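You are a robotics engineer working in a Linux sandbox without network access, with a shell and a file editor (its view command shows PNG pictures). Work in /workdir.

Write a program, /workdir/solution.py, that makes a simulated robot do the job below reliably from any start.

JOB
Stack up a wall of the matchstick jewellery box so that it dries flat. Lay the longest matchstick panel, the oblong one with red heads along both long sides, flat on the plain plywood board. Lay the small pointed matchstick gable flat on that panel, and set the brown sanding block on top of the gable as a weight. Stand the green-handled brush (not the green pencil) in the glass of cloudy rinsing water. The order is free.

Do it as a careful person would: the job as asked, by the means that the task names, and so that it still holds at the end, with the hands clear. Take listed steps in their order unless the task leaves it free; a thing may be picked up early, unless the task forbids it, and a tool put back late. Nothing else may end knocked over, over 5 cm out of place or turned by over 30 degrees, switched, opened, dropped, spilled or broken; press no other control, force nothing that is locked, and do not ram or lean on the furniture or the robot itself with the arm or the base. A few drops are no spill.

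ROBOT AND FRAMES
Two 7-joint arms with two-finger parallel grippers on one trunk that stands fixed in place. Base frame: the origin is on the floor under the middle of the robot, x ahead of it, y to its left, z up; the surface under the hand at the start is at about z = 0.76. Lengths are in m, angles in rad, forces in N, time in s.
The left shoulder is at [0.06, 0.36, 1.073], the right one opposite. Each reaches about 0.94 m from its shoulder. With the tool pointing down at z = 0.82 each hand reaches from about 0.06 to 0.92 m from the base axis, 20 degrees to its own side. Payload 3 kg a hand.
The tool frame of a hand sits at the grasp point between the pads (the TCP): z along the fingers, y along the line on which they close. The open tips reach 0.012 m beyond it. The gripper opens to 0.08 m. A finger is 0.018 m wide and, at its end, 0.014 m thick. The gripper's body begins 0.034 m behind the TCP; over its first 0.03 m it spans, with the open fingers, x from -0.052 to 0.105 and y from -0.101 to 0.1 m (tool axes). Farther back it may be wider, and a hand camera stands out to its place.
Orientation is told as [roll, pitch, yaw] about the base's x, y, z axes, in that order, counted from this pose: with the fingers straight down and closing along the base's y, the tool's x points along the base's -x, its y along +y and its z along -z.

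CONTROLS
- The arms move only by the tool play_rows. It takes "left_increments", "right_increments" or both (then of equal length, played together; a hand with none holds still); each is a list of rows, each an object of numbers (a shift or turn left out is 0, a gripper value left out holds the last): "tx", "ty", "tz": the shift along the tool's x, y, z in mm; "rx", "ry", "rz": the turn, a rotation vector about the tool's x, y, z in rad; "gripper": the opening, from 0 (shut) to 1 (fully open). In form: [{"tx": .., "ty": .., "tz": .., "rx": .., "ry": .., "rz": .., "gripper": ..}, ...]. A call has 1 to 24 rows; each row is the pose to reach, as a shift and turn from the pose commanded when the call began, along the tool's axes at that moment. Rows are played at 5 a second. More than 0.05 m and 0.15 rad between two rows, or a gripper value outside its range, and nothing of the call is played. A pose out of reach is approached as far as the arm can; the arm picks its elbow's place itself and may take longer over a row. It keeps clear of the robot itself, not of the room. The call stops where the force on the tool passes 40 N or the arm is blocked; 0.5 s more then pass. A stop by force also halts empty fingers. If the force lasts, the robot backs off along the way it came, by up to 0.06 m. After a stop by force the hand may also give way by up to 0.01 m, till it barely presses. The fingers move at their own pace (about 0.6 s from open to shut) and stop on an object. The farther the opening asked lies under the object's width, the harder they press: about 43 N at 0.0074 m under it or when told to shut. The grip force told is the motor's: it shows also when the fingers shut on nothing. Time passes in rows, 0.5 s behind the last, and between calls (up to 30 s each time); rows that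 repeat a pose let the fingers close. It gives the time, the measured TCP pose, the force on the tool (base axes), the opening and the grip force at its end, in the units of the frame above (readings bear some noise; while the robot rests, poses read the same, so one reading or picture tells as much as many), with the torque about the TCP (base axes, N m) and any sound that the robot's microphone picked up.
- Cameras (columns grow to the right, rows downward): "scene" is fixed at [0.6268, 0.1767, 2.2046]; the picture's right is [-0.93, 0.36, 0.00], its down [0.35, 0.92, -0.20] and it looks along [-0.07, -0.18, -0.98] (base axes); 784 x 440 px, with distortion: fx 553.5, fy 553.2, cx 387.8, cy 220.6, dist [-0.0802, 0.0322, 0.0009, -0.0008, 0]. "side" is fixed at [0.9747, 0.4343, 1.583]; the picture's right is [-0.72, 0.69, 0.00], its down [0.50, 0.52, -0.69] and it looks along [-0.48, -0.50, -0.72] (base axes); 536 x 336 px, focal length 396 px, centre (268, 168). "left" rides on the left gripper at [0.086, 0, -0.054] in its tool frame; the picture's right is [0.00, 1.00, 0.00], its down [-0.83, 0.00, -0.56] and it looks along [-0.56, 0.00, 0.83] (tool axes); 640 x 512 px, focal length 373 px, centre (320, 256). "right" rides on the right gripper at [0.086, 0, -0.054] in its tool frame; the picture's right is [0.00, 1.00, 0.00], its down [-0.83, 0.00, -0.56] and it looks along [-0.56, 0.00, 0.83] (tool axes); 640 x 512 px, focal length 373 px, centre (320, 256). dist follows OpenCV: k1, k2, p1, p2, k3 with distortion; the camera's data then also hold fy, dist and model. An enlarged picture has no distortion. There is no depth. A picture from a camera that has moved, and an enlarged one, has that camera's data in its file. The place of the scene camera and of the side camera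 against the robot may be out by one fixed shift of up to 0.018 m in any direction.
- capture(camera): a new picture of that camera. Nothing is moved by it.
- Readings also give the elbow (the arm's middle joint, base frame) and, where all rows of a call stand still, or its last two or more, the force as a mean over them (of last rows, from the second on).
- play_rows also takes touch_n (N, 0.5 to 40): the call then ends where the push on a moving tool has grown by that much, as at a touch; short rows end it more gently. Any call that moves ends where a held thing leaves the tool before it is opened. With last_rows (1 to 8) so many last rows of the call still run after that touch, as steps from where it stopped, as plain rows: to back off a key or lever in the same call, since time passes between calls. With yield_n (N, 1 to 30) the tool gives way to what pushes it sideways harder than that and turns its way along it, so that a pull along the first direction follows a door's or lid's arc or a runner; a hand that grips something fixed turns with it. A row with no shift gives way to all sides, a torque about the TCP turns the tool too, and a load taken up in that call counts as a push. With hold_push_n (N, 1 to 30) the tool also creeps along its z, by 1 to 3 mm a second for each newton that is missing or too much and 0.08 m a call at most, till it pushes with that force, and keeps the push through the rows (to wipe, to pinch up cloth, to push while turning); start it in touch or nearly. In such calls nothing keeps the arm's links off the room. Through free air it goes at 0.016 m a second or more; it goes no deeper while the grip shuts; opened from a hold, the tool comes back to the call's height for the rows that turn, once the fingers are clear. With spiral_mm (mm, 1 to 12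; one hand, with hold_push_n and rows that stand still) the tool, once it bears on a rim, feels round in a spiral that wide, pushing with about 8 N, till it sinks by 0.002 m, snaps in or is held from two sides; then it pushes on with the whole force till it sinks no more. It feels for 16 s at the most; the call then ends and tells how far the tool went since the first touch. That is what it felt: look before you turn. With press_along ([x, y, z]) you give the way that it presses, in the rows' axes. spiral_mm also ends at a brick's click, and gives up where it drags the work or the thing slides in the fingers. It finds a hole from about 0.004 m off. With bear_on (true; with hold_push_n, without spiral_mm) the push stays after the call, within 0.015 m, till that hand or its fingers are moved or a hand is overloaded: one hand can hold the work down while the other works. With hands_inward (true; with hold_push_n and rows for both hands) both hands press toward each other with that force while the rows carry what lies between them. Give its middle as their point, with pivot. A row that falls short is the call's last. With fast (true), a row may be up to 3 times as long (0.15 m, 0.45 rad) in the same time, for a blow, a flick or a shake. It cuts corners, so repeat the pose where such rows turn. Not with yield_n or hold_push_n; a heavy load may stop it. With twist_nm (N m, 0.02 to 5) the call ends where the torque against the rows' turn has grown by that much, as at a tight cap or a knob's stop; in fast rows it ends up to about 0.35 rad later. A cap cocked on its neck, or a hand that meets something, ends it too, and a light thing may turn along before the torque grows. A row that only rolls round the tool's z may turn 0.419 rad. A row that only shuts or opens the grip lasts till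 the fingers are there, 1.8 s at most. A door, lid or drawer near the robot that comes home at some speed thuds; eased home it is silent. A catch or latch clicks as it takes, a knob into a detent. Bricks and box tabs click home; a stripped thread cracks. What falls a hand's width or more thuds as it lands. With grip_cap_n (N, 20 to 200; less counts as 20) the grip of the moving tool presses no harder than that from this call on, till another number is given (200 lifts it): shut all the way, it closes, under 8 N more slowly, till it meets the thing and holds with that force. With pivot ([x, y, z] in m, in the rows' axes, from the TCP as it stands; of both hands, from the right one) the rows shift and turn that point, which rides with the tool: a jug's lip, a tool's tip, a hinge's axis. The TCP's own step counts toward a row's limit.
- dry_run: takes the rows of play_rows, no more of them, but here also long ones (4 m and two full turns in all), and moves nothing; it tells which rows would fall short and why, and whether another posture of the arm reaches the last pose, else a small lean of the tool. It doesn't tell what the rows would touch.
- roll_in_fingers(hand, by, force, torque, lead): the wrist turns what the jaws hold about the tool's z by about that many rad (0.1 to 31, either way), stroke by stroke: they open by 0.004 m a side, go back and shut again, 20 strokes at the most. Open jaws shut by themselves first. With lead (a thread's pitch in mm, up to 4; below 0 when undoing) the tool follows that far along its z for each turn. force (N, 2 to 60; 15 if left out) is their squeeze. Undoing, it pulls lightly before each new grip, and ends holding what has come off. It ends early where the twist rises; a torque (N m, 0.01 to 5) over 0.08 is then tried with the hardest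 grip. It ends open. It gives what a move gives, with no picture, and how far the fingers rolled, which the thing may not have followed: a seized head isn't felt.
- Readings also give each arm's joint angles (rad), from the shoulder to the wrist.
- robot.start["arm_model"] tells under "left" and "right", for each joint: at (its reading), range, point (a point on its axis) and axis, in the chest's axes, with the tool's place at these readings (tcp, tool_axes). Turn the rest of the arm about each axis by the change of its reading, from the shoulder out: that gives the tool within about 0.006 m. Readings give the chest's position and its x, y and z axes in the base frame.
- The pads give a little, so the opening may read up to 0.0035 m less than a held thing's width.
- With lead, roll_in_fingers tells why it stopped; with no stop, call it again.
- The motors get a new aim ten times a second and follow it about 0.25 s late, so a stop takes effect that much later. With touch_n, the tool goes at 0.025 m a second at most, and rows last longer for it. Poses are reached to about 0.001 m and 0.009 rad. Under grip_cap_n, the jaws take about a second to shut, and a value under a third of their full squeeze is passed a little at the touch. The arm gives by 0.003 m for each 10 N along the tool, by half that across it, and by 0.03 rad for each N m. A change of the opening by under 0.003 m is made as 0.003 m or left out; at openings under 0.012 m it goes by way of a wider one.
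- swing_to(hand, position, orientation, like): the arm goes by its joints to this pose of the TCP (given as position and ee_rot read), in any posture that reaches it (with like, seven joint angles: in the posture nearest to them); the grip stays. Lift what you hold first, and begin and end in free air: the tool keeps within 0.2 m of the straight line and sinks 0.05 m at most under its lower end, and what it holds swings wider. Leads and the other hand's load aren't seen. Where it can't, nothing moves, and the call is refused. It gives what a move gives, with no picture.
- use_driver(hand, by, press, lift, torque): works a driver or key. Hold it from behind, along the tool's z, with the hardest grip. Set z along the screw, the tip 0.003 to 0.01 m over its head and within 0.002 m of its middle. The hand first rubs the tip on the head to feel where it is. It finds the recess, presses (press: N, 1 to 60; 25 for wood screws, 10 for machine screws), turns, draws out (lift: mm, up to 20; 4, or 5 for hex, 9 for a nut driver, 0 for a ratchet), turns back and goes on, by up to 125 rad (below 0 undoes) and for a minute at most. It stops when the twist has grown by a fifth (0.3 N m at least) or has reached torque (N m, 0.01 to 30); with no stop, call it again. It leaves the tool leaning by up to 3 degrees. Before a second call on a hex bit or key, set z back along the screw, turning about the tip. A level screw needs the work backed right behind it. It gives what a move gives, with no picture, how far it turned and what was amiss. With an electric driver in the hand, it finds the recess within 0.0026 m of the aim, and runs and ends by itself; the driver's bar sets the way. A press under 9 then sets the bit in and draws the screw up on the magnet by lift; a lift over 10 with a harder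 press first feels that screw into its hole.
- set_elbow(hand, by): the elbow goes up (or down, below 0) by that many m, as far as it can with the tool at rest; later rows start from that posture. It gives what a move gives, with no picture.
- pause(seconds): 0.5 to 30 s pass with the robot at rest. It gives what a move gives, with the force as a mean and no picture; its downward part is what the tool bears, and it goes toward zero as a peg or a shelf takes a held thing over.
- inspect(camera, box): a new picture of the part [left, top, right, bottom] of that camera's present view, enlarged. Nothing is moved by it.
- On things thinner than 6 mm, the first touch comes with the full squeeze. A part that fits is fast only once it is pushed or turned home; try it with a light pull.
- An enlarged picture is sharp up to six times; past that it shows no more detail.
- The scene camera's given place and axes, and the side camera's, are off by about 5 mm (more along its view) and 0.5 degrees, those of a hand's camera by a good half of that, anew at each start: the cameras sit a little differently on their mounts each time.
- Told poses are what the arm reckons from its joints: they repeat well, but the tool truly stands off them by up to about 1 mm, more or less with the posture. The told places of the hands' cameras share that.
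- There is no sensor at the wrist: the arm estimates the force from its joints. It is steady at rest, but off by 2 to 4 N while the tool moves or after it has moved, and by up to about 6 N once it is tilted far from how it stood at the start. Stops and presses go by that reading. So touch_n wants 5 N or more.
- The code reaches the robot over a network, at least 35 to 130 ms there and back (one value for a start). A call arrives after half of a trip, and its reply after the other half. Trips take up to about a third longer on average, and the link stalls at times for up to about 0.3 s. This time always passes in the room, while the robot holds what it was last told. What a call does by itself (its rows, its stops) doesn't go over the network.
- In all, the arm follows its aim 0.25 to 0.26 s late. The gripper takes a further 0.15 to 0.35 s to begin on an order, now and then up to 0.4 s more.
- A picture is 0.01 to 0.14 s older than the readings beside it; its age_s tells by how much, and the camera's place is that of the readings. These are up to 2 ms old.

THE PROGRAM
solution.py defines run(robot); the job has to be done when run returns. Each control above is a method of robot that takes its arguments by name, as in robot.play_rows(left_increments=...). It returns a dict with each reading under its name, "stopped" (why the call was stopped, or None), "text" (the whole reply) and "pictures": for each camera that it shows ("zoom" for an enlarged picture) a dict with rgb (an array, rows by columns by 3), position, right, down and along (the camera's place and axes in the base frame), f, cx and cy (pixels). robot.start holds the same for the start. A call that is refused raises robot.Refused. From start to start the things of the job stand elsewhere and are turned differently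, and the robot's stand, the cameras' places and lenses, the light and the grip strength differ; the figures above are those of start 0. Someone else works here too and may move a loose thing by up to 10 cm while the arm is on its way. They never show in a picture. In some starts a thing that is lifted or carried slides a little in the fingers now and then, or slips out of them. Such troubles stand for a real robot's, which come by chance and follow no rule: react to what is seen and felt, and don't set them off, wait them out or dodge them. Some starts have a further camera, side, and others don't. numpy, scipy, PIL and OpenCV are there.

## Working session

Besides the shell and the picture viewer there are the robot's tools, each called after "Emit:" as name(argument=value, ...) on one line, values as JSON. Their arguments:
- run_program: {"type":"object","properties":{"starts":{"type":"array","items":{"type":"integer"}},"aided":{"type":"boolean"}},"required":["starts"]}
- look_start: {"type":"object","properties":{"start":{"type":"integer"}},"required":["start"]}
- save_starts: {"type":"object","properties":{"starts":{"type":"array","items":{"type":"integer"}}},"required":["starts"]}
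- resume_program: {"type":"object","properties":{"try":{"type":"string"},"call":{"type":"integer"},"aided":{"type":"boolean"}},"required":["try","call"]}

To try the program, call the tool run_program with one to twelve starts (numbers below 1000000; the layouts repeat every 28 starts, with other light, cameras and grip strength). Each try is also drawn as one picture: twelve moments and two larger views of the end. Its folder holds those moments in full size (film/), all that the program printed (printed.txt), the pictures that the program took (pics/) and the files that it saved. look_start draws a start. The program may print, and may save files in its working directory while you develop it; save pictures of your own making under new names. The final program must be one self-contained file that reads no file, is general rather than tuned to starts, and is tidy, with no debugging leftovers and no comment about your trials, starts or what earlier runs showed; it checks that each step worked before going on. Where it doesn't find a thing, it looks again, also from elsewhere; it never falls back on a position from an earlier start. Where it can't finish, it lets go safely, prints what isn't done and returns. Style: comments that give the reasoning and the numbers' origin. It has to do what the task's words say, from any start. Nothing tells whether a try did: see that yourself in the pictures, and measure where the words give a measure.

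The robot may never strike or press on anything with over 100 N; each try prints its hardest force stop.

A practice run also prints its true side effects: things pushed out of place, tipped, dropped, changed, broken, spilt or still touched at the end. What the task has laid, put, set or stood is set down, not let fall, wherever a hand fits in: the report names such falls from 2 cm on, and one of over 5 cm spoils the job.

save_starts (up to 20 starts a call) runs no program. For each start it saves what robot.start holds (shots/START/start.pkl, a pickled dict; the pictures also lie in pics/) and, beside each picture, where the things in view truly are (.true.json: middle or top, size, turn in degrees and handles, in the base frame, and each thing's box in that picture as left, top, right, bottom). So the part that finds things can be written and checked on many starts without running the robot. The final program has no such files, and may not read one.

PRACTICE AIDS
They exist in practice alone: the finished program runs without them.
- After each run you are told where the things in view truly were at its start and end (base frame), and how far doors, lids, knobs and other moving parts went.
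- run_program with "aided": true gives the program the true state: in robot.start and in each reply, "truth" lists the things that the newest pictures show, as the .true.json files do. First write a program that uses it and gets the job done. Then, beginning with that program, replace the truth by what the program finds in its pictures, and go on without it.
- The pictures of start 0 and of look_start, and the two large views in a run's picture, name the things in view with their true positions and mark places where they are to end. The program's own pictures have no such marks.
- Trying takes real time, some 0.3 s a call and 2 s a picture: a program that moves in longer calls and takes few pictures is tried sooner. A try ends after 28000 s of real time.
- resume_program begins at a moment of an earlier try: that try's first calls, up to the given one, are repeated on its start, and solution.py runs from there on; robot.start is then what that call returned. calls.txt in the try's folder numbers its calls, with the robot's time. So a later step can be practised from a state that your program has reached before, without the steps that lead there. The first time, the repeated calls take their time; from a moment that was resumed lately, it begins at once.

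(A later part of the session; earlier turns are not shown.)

Emit:
run_program(starts=[7,8,9,10,12,19,20,22], aided=true)

```text
start 7: the program ran to its end; ended at 345 s after 169 calls; force stops 0; side effects: none; picture: runs/010_start7/film.png
truly, at the start (base frame, m): long matchstick panel middle [0.724, 0.022, 0.763], turned 89.0 degrees; plywood base middle [0.363, -0.222, 0.762], turned 18.0 degrees; matchstick gable middle [0.585, -0.063, 0.762], turned 179.0 degrees; sanding block middle [0.528, 0.059, 0.775], turned -72.0 degrees; glue brush middle [0.617, -0.506, 0.764], turned 163.0 degrees; water glass top [0.345, -0.485, 0.769], turned -72.0 degrees; rinsing glass middle [0.345, -0.485, 0.803], turned -72.0 degrees; match middle [0.58, 0.24, 0.761], turned -71.0 degrees; match middle [0.606, 0.224, 0.761], turned -43.0 degrees; match middle [0.566, 0.251, 0.761], turned -66.0 degrees; match middle [0.576, 0.256, 0.764], turned 33.0 degrees; card strip middle [0.651, -0.068, 0.76], its own corners [[0.615, -0.054, 0.76], [0.62, -0.091, 0.76], [0.687, -0.083, 0.76], [0.683, -0.046, 0.76]], 100% lying open; match middle [0.637, 0.224, 0.761], turned -114.0 degrees; match middle [0.624, 0.24, 0.761], turned 106.0 degrees; match middle [0.586, 0.269, 0.761], turned 113.0 degrees; match middle [0.586, 0.273, 0.764], turned 7.0 degrees
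truly, at the end (base frame, m): long matchstick panel middle [0.362, -0.223, 0.767], turned 12.0 degrees; plywood base middle [0.363, -0.222, 0.762], turned 18.0 degrees; matchstick gable middle [0.363, -0.222, 0.771], turned 97.0 degrees; sanding block middle [0.36, -0.227, 0.787], turned -161.0 degrees; glue brush middle [0.32, -0.472, 0.846], turned -29.0 degrees; water glass top [0.345, -0.485, 0.769], turned -72.0 degrees; spray bottle trigger middle [0.726, -0.707, 0.985], turned to -0.0 degrees (shut 0.0, open 20.0); rinsing glass middle [0.345, -0.485, 0.803], turned -72.0 degrees; sponge middle [0.615, -0.725, 0.776]; paint brush middle [0.646, -0.443, 0.765], turned 7.0 degrees
truly, parts that move: spray bottle trigger turns from 0 (shut) to 20 (open) degrees: -0 at the start, -0 to -0 on the way, -0 at the end; blue matchbox tray slides from 0 (shut) to 40 (open) mm: 0 at the start, 0 to 0 on the way, 0 at the end; desk fan vanes turns from 0 (shut) to 180 (open) degrees: 0 at the start, 0 to 0 on the way, 0 at the end; press wheel turns from 0 (shut) to 1440 (open) degrees: 0 at the start, 0 to 0 on the way, 0 at the end; tweezer leg turns from 0 (shut) to 4 (open) degrees: -0 at the start, -0 to -0 on the way, -0 at the end; purple matchbox tray slides from 0 (shut) to 40 (open) mm: 0 at the start, 0 to 0 on the way, 0 at the end; green matchbox tray slides from 0 (shut) to 40 (open) mm: 0 at the start, 0 to 0 on the way, 0 at the end; lamp switch turns from -8 (shut) to 8 (open) degrees: 8 at the start, 8 to 8 on the way, 8 at the end
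All done.

start 8: the program ran to its end; ended at 285 s after 146 calls; force stops 0; side effects: none; picture: runs/010_start8/film.png
truly, at the start (base frame, m): long matchstick panel middle [0.61, 0.119, 0.763], turned 98.0 degrees; plywood base middle [0.515, -0.222, 0.762], turned -133.0 degrees; matchstick gable middle [0.777, -0.089, 0.762], turned 134.0 degrees; sanding block middle [0.518, 0.441, 0.775], turned -179.0 degrees; glue brush middle [0.693, -0.493, 0.764], turned -136.0 degrees; water glass top [0.423, -0.453, 0.769], turned -4.0 degrees; match middle [0.656, 0.274, 0.761], turned -43.0 degrees; match middle [0.63, 0.29, 0.761], turned -71.0 degrees; match middle [0.616, 0.301, 0.761], turned -66.0 degrees; match middle [0.626, 0.306, 0.764], turned 33.0 degrees; match middle [0.687, 0.274, 0.761], turned -114.0 degrees; rinsing glass middle [0.423, -0.453, 0.803], turned -4.0 degrees; match middle [0.674, 0.29, 0.761], turned 106.0 degrees; match middle [0.678, 0.297, 0.764], turned 84.0 degrees; tweezers middle [0.732, 0.263, 0.764], turned 93.0 degrees; match middle [0.636, 0.323, 0.764], turned 7.0 degrees
truly, at the end (base frame, m): long matchstick panel middle [0.516, -0.222, 0.767], turned 41.0 degrees; plywood base middle [0.514, -0.221, 0.762], turned -133.0 degrees; matchstick gable middle [0.519, -0.222, 0.771], turned 124.0 degrees; sanding block middle [0.521, -0.227, 0.787], turned 47.0 degrees; glue brush middle [0.399, -0.439, 0.846], turned -30.0 degrees; water glass top [0.423, -0.453, 0.769], turned -4.0 degrees; rinsing glass middle [0.423, -0.453, 0.803], turned -4.0 degrees; spray bottle trigger middle [0.776, -0.657, 0.985], turned to -0.0 degrees (shut 0.0, open 20.0); matchbox middle [0.635, 0.53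, 0.767], turned -96.0 degrees; green matchbox tray middle [0.635, 0.53, 0.764], slid to 0.0 (shut 0.0, open 0.04); matchbox middle [0.64, 0.615, 0.767], turned -87.0 degrees; purple matchbox tray middle [0.64, 0.615, 0.764], slid to 0.0 (shut 0.0, open 0.04); matchbox middle [0.645, 0.445, 0.767], turned 8.0 degrees; blue matchbox tray middle [0.645, 0.445, 0.764], slid to 0.0 (shut 0.0, open 0.04); sponge middle [0.665, -0.675, 0.776]
truly, parts that move: spray bottle trigger turns from 0 (shut) to 20 (open) degrees: -0 at the start, -0 to -0 on the way, -0 at the end; purple matchbox tray slides from 0 (shut) to 40 (open) mm: 0 at the start, 0 to 0 on the way, 0 at the end; blue matchbox tray slides from 0 (shut) to 40 (open) mm: 0 at the start, 0 to 0 on the way, 0 at the end; desk fan vanes turns from 0 (shut) to 180 (open) degrees: 0 at the start, 0 to 0 on the way, 0 at the end; press wheel turns from 0 (shut) to 1440 (open) degrees: 0 at the start, 0 to 0 on the way, 0 at the end; tweezer leg turns from 0 (shut) to 4 (open) degrees: -0 at the start, -0 to -0 on the way, -0 at the end; green matchbox tray slides from 0 (shut) to 40 (open) mm: 0 at the start, 0 to 0 on the way, 0 at the end; lamp switch turns from -8 (shut) to 8 (open) degrees: 8 at the start, 8 to 8 on the way, 8 at the end
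All done.

start 9: the program ran to its end; ended at 370 s after 182 calls; force stops 0; side effects: none; picture: runs/010_start9/film.png
truly, at the start (base frame, m): long matchstick panel middle [0.67, 0.068, 0.763], turned 48.0 degrees; plywood base middle [0.385, -0.044, 0.762], turned -97.0 degrees; matchstick gable middle [0.741, -0.202, 0.762], turned 145.0 degrees; sanding block middle [0.501, 0.113, 0.775], turned 70.0 degrees; glue brush middle [0.695, -0.269, 0.764], turned 3.0 degrees; water glass top [0.533, -0.233, 0.769], turned 58.0 degrees; match middle [0.656, 0.274, 0.761], turned -43.0 degrees; match middle [0.63, 0.29, 0.761], turned -71.0 degrees; match middle [0.616, 0.301, 0.761], turned -66.0 degrees; match middle [0.626, 0.306, 0.764], turned 33.0 degrees; match middle [0.687, 0.274, 0.761], turned -114.0 degrees; match middle [0.674, 0.29, 0.761], turned 106.0 degrees; match middle [0.678, 0.297, 0.764], turned 84.0 degrees; match middle [0.636, 0.323, 0.764], turned 7.0 degrees; match middle [0.636, 0.319, 0.761], turned 113.0 degrees; tweezers middle [0.732, 0.263, 0.764], turned 93.0 degrees
truly, at the end (base frame, m): long matchstick panel middle [0.385, -0.043, 0.767], turned 78.0 degrees; plywood base middle [0.385, -0.044, 0.762], turned -97.0 degrees; matchstick gable middle [0.386, -0.033, 0.771], turned 163.0 degrees; sanding block middle [0.389, -0.036, 0.787], turned 85.0 degrees; glue brush middle [0.561, -0.231, 0.846], turned -178.0 degrees; water glass top [0.533, -0.233, 0.769], turned 59.0 degrees; spray bottle trigger middle [0.776, -0.657, 0.985], turned to -0.0 degrees (shut 0.0, open 20.0); matchbox middle [0.635, 0.53, 0.767], turned -96.0 degrees; green matchbox tray middle [0.635, 0.53, 0.764],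 slid to 0.0 (shut 0.0, open 0.04); matchbox middle [0.64, 0.615, 0.767], turned -87.0 degrees; purple matchbox tray middle [0.64, 0.615, 0.764], slid to 0.0 (shut 0.0, open 0.04); matchbox middle [0.645, 0.445, 0.767], turned 8.0 degrees; blue matchbox tray middle [0.645, 0.445, 0.764], slid to 0.0 (shut 0.0, open 0.04); sponge middle [0.665, -0.675, 0.776]
truly, parts that move: spray bottle trigger turns from 0 (shut) to 20 (open) degrees: -0 at the start, -0 to -0 on the way, -0 at the end; green matchbox tray slides from 0 (shut) to 40 (open) mm: 0 at the start, 0 to 0 on the way, 0 at the end; purple matchbox tray slides from 0 (shut) to 40 (open) mm: 0 at the start, 0 to 0 on the way, 0 at the end; blue matchbox tray slides from 0 (shut) to 40 (open) mm: 0 at the start, 0 to 0 on the way, 0 at the end; desk fan vanes turns from 0 (shut) to 180 (open) degrees: 0 at the start, 0 to 0 on the way, 0 at the end; press wheel turns from 0 (shut) to 1440 (open) degrees: 0 at the start, 0 to 0 on the way, 0 at the end; tweezer leg turns from 0 (shut) to 4 (open) degrees: -0 at the start, -0 to -0 on the way, -0 at the end
Trying again: the right arm was stopped: stopped in row 4 (right hand): the held thing left the tool; the commanded pose is now the measured one.
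All done.

start 10: the program ran to its end; ended at 335 s after 172 calls; force stops 0; side effects: none; picture: runs/010_start10/film.png
truly, at the start (base frame, m): long matchstick panel middle [0.738, 0.028, 0.763], turned -138.0 degrees; plywood base middle [0.505, -0.031, 0.762], turned -48.0 degrees; matchstick gable middle [0.819, -0.233, 0.762], turned -71.0 degrees; sanding block middle [0.417, 0.204, 0.775], turned -164.0 degrees; glue brush middle [0.693, -0.333, 0.764], turned 0.0 degrees; water glass top [0.396, -0.43, 0.769], turned 64.0 degrees; rinsing glass middle [0.396, -0.43, 0.803], turned 64.0 degrees; match middle [0.63, 0.24, 0.761], turned -71.0 degrees; match middle [0.616, 0.251, 0.761], turned -66.0 degrees; match middle [0.656, 0.224, 0.761], turned -43.0 degrees; varnish brush middle [0.702, -0.394, 0.766], turned -4.0 degrees; match middle [0.626, 0.256, 0.764], turned 33.0 degrees; paint brush middle [0.696, -0.443, 0.765], turned 7.0 degrees; card strip middle [0.701, -0.068, 0.76], its own corners [[0.665, -0.054, 0.76], [0.67, -0.091, 0.76], [0.737, -0.083, 0.76], [0.733, -0.046, 0.76]], 100% lying open; match middle [0.636, 0.269, 0.761], turned 113.0 degrees; match middle [0.636, 0.273, 0.764], turned 7.0 degrees
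truly, at the end (base frame, m): long matchstick panel middle [0.502, -0.031, 0.767], turned -54.0 degrees; plywood base middle [0.506, -0.031, 0.762], turned -48.0 degrees; matchstick gable middle [0.506, -0.034, 0.771], turned 29.0 degrees; sanding block middle [0.5, -0.033, 0.787], turned -49.0 degrees; glue brush middle [0.368, -0.429, 0.846], turned -1.0 degrees; water glass top [0.396, -0.43, 0.769], turned 64.0 degrees; rinsing glass middle [0.396, -0.43, 0.803], turned 64.0 degrees; matchbox middle [0.64, 0.565, 0.767], turned -87.0 degrees; purple matchbox tray middle [0.64, 0.565, 0.764], slid to 0.0 (shut 0.0, open 0.04); matchbox middle [0.635, 0.48, 0.767], turned -96.0 degrees; green matchbox tray middle [0.635, 0.48, 0.764], slid to 0.0 (shut 0.0, open 0.04)
truly, parts that move: purple matchbox tray slides from 0 (shut) to 40 (open) mm: 0 at the start, 0 to 0 on the way, 0 at the end; green matchbox tray slides from 0 (shut) to 40 (open) mm: 0 at the start, 0 to 0 on the way, 0 at the end; blue matchbox tray slides from 0 (shut) to 40 (open) mm: 0 at the start, 0 to 0 on the way, 0 at the end; press wheel turns from 0 (shut) to 1440 (open) degrees: 0 at the start, 0 to 0 on the way, 0 at the end; tweezer leg turns from 0 (shut) to 4 (open) degrees: -0 at the start, -0 to -0 on the way, -0 at the end; dial turns from 0 (shut) to 355 (open) degrees: 0 at the start, 0 to 0 on the way, 0 at the end; spray bottle trigger turns from 0 (shut) to 20 (open) degrees: -0 at the start, -0 to -0 on the way, -0 at the end; lamp switch turns from -8 (shut) to 8 (open) degrees: 8 at the start, 8 to 8 on the way, 8 at the end
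Trying again: the gable is no longer where it was.
All done.

start 12: the program ran to its end; ended at 299 s after 147 calls; force stops 0; side effects: none; picture: runs/010_start12/film.png
truly, at the start (base frame, m): long matchstick panel middle [0.752, 0.098, 0.763], turned 106.0 degrees; plywood base middle [0.412, -0.107, 0.762], turned 49.0 degrees; matchstick gable middle [0.742, -0.126, 0.762], turned -74.0 degrees; sanding block middle [0.494, 0.351, 0.775], turned -100.0 degrees; glue brush middle [0.711, -0.226, 0.764], turned 173.0 degrees; water glass top [0.425, -0.37, 0.769], turned 35.0 degrees; rinsing glass middle [0.425, -0.37, 0.803], turned 35.0 degrees; match middle [0.63, 0.29, 0.761], turned -71.0 degrees; match middle [0.616, 0.301, 0.761], turned -66.0 degrees; match middle [0.626, 0.306, 0.764], turned 33.0 degrees; match middle [0.656, 0.274, 0.761], turned -43.0 degrees; match middle [0.636, 0.323, 0.764], turned 7.0 degrees; match middle [0.636, 0.318, 0.761], turned 113.0 degrees; match middle [0.621, 0.336, 0.761], turned -92.0 degrees; match middle [0.674, 0.289, 0.761], turned 106.0 degrees; match middle [0.678, 0.296, 0.764], turned 84.0 degrees
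truly, at the end (base frame, m): long matchstick panel middle [0.413, -0.109, 0.767], turned 44.0 degrees; plywood base middle [0.412, -0.107, 0.762], turned 49.0 degrees; matchstick gable middle [0.411, -0.109, 0.771], turned -53.0 degrees; sanding block middle [0.412, -0.105, 0.787], turned -131.0 degrees; glue brush middle [0.397, -0.374, 0.846], turned 4.0 degrees; water glass top [0.425, -0.37, 0.769], turned 35.0 degrees; spray bottle trigger middle [0.776, -0.657, 0.985], turned to -0.0 degrees (shut 0.0, open 20.0); rinsing glass middle [0.425, -0.37, 0.803], turned 35.0 degrees; matchbox middle [0.635, 0.53, 0.767], turned -96.0 degrees; green matchbox tray middle [0.635, 0.53, 0.764], slid to 0.0 (shut 0.0, open 0.04); matchbox middle [0.64, 0.615, 0.767], turned -87.0 degrees; purple matchbox tray middle [0.64, 0.615, 0.764], slid to 0.0 (shut 0.0, open 0.04); matchbox middle [0.645, 0.445, 0.767], turned 8.0 degrees; sponge middle [0.665, -0.675, 0.776]; blue matchbox tray middle [0.645, 0.445, 0.764], slid to 0.0 (shut 0.0, open 0.04)
truly, parts that move: spray bottle trigger turns from 0 (shut) to 20 (open) degrees: -0 at the start, -0 to -0 on the way, -0 at the end; green matchbox tray slides from 0 (shut) to 40 (open) mm: 0 at the start, 0 to 0 on the way, 0 at the end; purple matchbox tray slides from 0 (shut) to 40 (open) mm: 0 at the start, 0 to 0 on the way, 0 at the end; blue matchbox tray slides from 0 (shut) to 40 (open) mm: 0 at the start, 0 to 0 on the way, 0 at the end; desk fan vanes turns from 0 (shut) to 180 (open) degrees: 0 at the start, 0 to 0 on the way, 0 at the end; press wheel turns from 0 (shut) to 1440 (open) degrees: 0 at the start, 0 to 0 on the way, 0 at the end; tweezer leg turns from 0 (shut) to 4 (open) degrees: -0 at the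 start, -0 to -0 on the way, -0 at the end; lamp switch turns from -8 (shut) to 8 (open) degrees: 8 at the start, 8 to 8 on the way, 8 at the end
All done.

start 19: the program ran to its end; ended at 478 s after 235 calls; force stops 0; side effects: none; picture: runs/010_start19/film.png
truly, at the start (base frame, m): long matchstick panel middle [0.748, 0.149, 0.763], turned -37.0 degrees; plywood base middle [0.481, -0.078, 0.762], turned -13.0 degrees; matchstick gable middle [0.79, -0.104, 0.762], turned 89.0 degrees; sanding block middle [0.483, 0.178, 0.775], turned 128.0 degrees; glue brush middle [0.695, -0.219, 0.764], turned 3.0 degrees; water glass top [0.444, -0.209, 0.769], turned -71.0 degrees; rinsing glass middle [0.444, -0.209, 0.803], turned -71.0 degrees; paint brush middle [0.696, -0.343, 0.765], turned 7.0 degrees; varnish brush middle [0.702, -0.294, 0.766], turned -4.0 degrees; match middle [0.616, 0.351, 0.761], turned -66.0 degrees; match middle [0.63, 0.34, 0.761], turned -71.0 degrees; match middle [0.626, 0.356, 0.764], turned 33.0 degrees; match middle [0.656, 0.324, 0.761], turned -43.0 degrees; match middle [0.636, 0.368, 0.761], turned 113.0 degrees; match middle [0.636, 0.373, 0.764], turned 7.0 degrees; match middle [0.621, 0.386, 0.761], turned -92.0 degrees
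truly, at the end (base frame, m): long matchstick panel middle [0.485, -0.076, 0.767], turned 161.0 degrees; plywood base middle [0.482, -0.078, 0.762], turned -13.0 degrees; matchstick gable middle [0.482, -0.081, 0.771], turned 3.0 degrees; sanding block middle [0.479, -0.078, 0.787], turned 106.0 degrees; glue brush middle [0.416, -0.212, 0.846], turned 3.0 degrees; water glass top [0.444, -0.209, 0.769], turned -71.0 degrees; spray bottle trigger middle [0.776, -0.607, 0.985], turned to -0.0 degrees (shut 0.0, open 20.0); matchbox middle [0.635, 0.58, 0.767], turned -96.0 degrees; green matchbox tray middle [0.635, 0.58, 0.764], slid to 0.0 (shut 0.0, open 0.04); matchbox middle [0.645, 0.495, 0.767], turned 8.0 degrees; sponge middle [0.665, -0.625, 0.776]; matchbox middle [0.64, 0.665, 0.767], turned -87.0 degrees; purple matchbox tray middle [0.64, 0.665, 0.764], slid to 0.0 (shut 0.0, open 0.04); match middle [0.635, 0.424, 0.764], turned 64.0 degrees
truly, parts that move: spray bottle trigger turns from 0 (shut) to 20 (open) degrees: -0 at the start, -0 to -0 on the way, -0 at the end; green matchbox tray slides from 0 (shut) to 40 (open) mm: 0 at the start, 0 to 0 on the way, 0 at the end; blue matchbox tray slides from 0 (shut) to 40 (open) mm: 0 at the start, 0 to 0 on the way, 0 at the end; purple matchbox tray slides from 0 (shut) to 40 (open) mm: 0 at the start, 0 to 0 on the way, 0 at the end; desk fan vanes turns from 0 (shut) to 180 (open) degrees: 0 at the start, 0 to 0 on the way, 0 at the end; tweezer leg turns from 0 (shut) to 4 (open) degrees: -0 at the start, -0 to -0 on the way, -0 at the end; dial turns from 0 (shut) to 355 (open) degrees: 0 at the start, 0 to 0 on the way, 0 at the end; press wheel turns from 0 (shut) to 1440 (open) degrees: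 0 at the start, 0 to 0 on the way, 0 at the end
Trying again: a finger has come down on something beside the panel.
Trying again: the gable is no longer where it was.
All done.

start 20: the program ran to its end; ended at 269 s after 138 calls; force stops 0; side effects: none; picture: runs/010_start20/film.png
truly, at the start (base frame, m): long matchstick panel middle [0.704, 0.078, 0.763], turned -33.0 degrees; plywood base middle [0.449, -0.292, 0.762], turned 100.0 degrees; matchstick gable middle [0.813, -0.173, 0.762], turned -177.0 degrees; sanding block middle [0.482, 0.311, 0.775], turned -169.0 degrees; glue brush middle [0.715, -0.222, 0.764], turned -112.0 degrees; water glass top [0.446, -0.492, 0.769], turned -24.0 degrees; rinsing glass middle [0.446, -0.492, 0.803], turned -24.0 degrees; varnish brush middle [0.702, -0.344, 0.766], turned -4.0 degrees; paint brush middle [0.696, -0.393, 0.765], turned 7.0 degrees; card strip middle [0.701, -0.018, 0.76], its own corners [[0.665, -0.004, 0.76], [0.67, -0.041, 0.76], [0.737, -0.033, 0.76], [0.733, 0.004, 0.76]], 100% lying open; match middle [0.63, 0.29, 0.761], turned -71.0 degrees; match middle [0.616, 0.301, 0.761], turned -66.0 degrees; match middle [0.656, 0.274, 0.761], turned -43.0 degrees; match middle [0.626, 0.306, 0.764], turned 33.0 degrees; match middle [0.687, 0.274, 0.761], turned -114.0 degrees; match middle [0.636, 0.318, 0.761], turned 113.0 degrees
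truly, at the end (base frame, m): long matchstick panel middle [0.448, -0.291, 0.767], turned -85.0 degrees; plywood base middle [0.449, -0.292, 0.762], turned 100.0 degrees; matchstick gable middle [0.834, -0.088, 0.762], turned -179.0 degrees; sanding block middle [0.482, 0.311, 0.775], turned -169.0 degrees; glue brush middle [0.715, -0.223, 0.764], turned -112.0 degrees; card sliver middle [0.637, -0.196, 0.76], turned -90.0 degrees; pencil middle [0.882, -0.135, 0.764], turned -88.0 degrees; card strip middle [0.702, -0.018, 0.76], its own corners [[0.666, -0.005, 0.76], [0.672, -0.042, 0.76], [0.739, -0.032, 0.76], [0.733, 0.005, 0.76]], 100% lying open; glue dish middle [0.855, -0.305, 0.773], turned -90.0 degrees; varnish brush middle [0.702, -0.344, 0.766], turned -4.0 degrees; eraser middle [0.935, -0.085, 0.766], turned -20.0 degrees; paint brush middle [0.696, -0.393, 0.765], turned 7.0 degrees; glue bottle middle [0.985, -0.315, 0.821], turned -105.0 degrees; card sheet middle [0.938, 0.045, 0.76], its own corners [[0.882, 0.116, 0.76], [0.889, -0.032, 0.76], [0.994, -0.026, 0.76], [0.987, 0.121, 0.76]], 100% lying open; glue bottle cap middle [0.985, -0.315, 0.878], turned -105.0 degrees; varnish jar middle [0.825, -0.485, 0.785], turned -110.0 degrees
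truly, parts that move: spray bottle trigger turns from 0 (shut) to 20 (open) degrees: -0 at the start, -0 to -0 on the way, -0 at the end; green matchbox tray slides from 0 (shut) to 40 (open) mm: 0 at the start, 0 to 0 on the way, 0 at the end; purple matchbox tray slides from 0 (shut) to 40 (open) mm: 0 at the start, 0 to 0 on the way, 0 at the end; blue matchbox tray slides from 0 (shut) to 40 (open) mm: 0 at the start, 0 to 0 on the way, 0 at the end; desk fan vanes turns from 0 (shut) to 180 (open) degrees: 0 at the start, 0 to 0 on the way, 0 at the end; press wheel turns from 0 (shut) to 1440 (open) degrees: 0 at the start, 0 to 0 on the way, 0 at the end; tweezer leg turns from 0 (shut) to 4 (open) degrees: -0 at the start, -0 to -0 on the way, -0 at the end; dial turns from 0 (shut) to 355 (open) degrees: 0 at the start, 0 to 0 on the way, 0 at the end
Trying again: the left arm was stopped: stopped in row 7 (left hand): the held thing left the tool; the commanded pose is now the measured one.
Trying again: the gable is no longer where it was.
Trying again: the right arm does not get where it should.
Giving up: the right arm does not get where it should.
Not done: the gable is not on the panel; the sanding block is not on the gable; the brush does not stand in the glass.

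start 22: the program ran to its end; ended at 280 s after 142 calls; force stops 0; side effects: none; picture: runs/010_start22/film.png
truly, at the start (base frame, m): long matchstick panel middle [0.678, -0.068, 0.763], turned -126.0 degrees; plywood base middle [0.458, -0.142, 0.762], turned 26.0 degrees; matchstick gable middle [0.805, 0.107, 0.762], turned 36.0 degrees; sanding block middle [0.426, 0.351, 0.775], turned -130.0 degrees; glue brush middle [0.695, -0.269, 0.764], turned 3.0 degrees; water glass top [0.488, -0.289, 0.769], turned -26.0 degrees; rinsing glass middle [0.488, -0.289, 0.803], turned -26.0 degrees; match middle [0.616, 0.301, 0.761], turned -66.0 degrees; match middle [0.63, 0.29, 0.761], turned -71.0 degrees; match middle [0.626, 0.306, 0.764], turned 33.0 degrees; match middle [0.656, 0.274, 0.761], turned -43.0 degrees; match middle [0.636, 0.318, 0.761], turned 113.0 degrees; match middle [0.636, 0.323, 0.764], turned 7.0 degrees; match middle [0.621, 0.336, 0.761], turned -92.0 degrees; match middle [0.674, 0.289, 0.761], turned 106.0 degrees; match middle [0.687, 0.274, 0.761], turned -114.0 degrees
truly, at the end (base frame, m): long matchstick panel middle [0.457, -0.142, 0.767], turned -159.0 degrees; plywood base middle [0.459, -0.143, 0.762], turned 26.0 degrees; matchstick gable middle [0.46, -0.142, 0.771], turned -17.0 degrees; sanding block middle [0.458, -0.142, 0.787], turned -93.0 degrees; glue brush middle [0.46, -0.289, 0.846], turned 1.0 degrees; water glass top [0.488, -0.289, 0.769], turned -26.0 degrees; spray bottle trigger middle [0.776, -0.657, 0.985], turned to -0.0 degrees (shut 0.0, open 20.0); matchbox middle [0.635, 0.53, 0.767], turned -96.0 degrees; green matchbox tray middle [0.635, 0.53, 0.764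], slid to 0.0 (shut 0.0, open 0.04); matchbox middle [0.64, 0.615, 0.767], turned -87.0 degrees; purple matchbox tray middle [0.64, 0.615, 0.764], slid to 0.0 (shut 0.0, open 0.04); matchbox middle [0.645, 0.445, 0.767], turned 8.0 degrees; sponge middle [0.665, -0.675, 0.776]; blue matchbox tray middle [0.645, 0.445, 0.764], slid to 0.0 (shut 0.0, open 0.04)
truly, parts that move: spray bottle trigger turns from 0 (shut) to 20 (open) degrees: -0 at the start, -0 to -0 on the way, -0 at the end; purple matchbox tray slides from 0 (shut) to 40 (open) mm: 0 at the start, 0 to 0 on the way, 0 at the end; blue matchbox tray slides from 0 (shut) to 40 (open) mm: 0 at the start, 0 to 0 on the way, 0 at the end; desk fan vanes turns from 0 (shut) to 180 (open) degrees: 0 at the start, 0 to 0 on the way, 0 at the end; press wheel turns from 0 (shut) to 1440 (open) degrees: 0 at the start, 0 to 0 on the way, 0 at the end; tweezer leg turns from 0 (shut) to 4 (open) degrees: -0 at the start, -0 to -0 on the way, -0 at the end; green matchbox tray slides from 0 (shut) to 40 (open) mm: 0 at the start, 0 to 0 on the way, 0 at the end; top right parts cabinet drawer slides from 0 (shut) to 109 (open) mm: 0 at the start, 0 to 0 on the way, 0 at the end
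All done.
```

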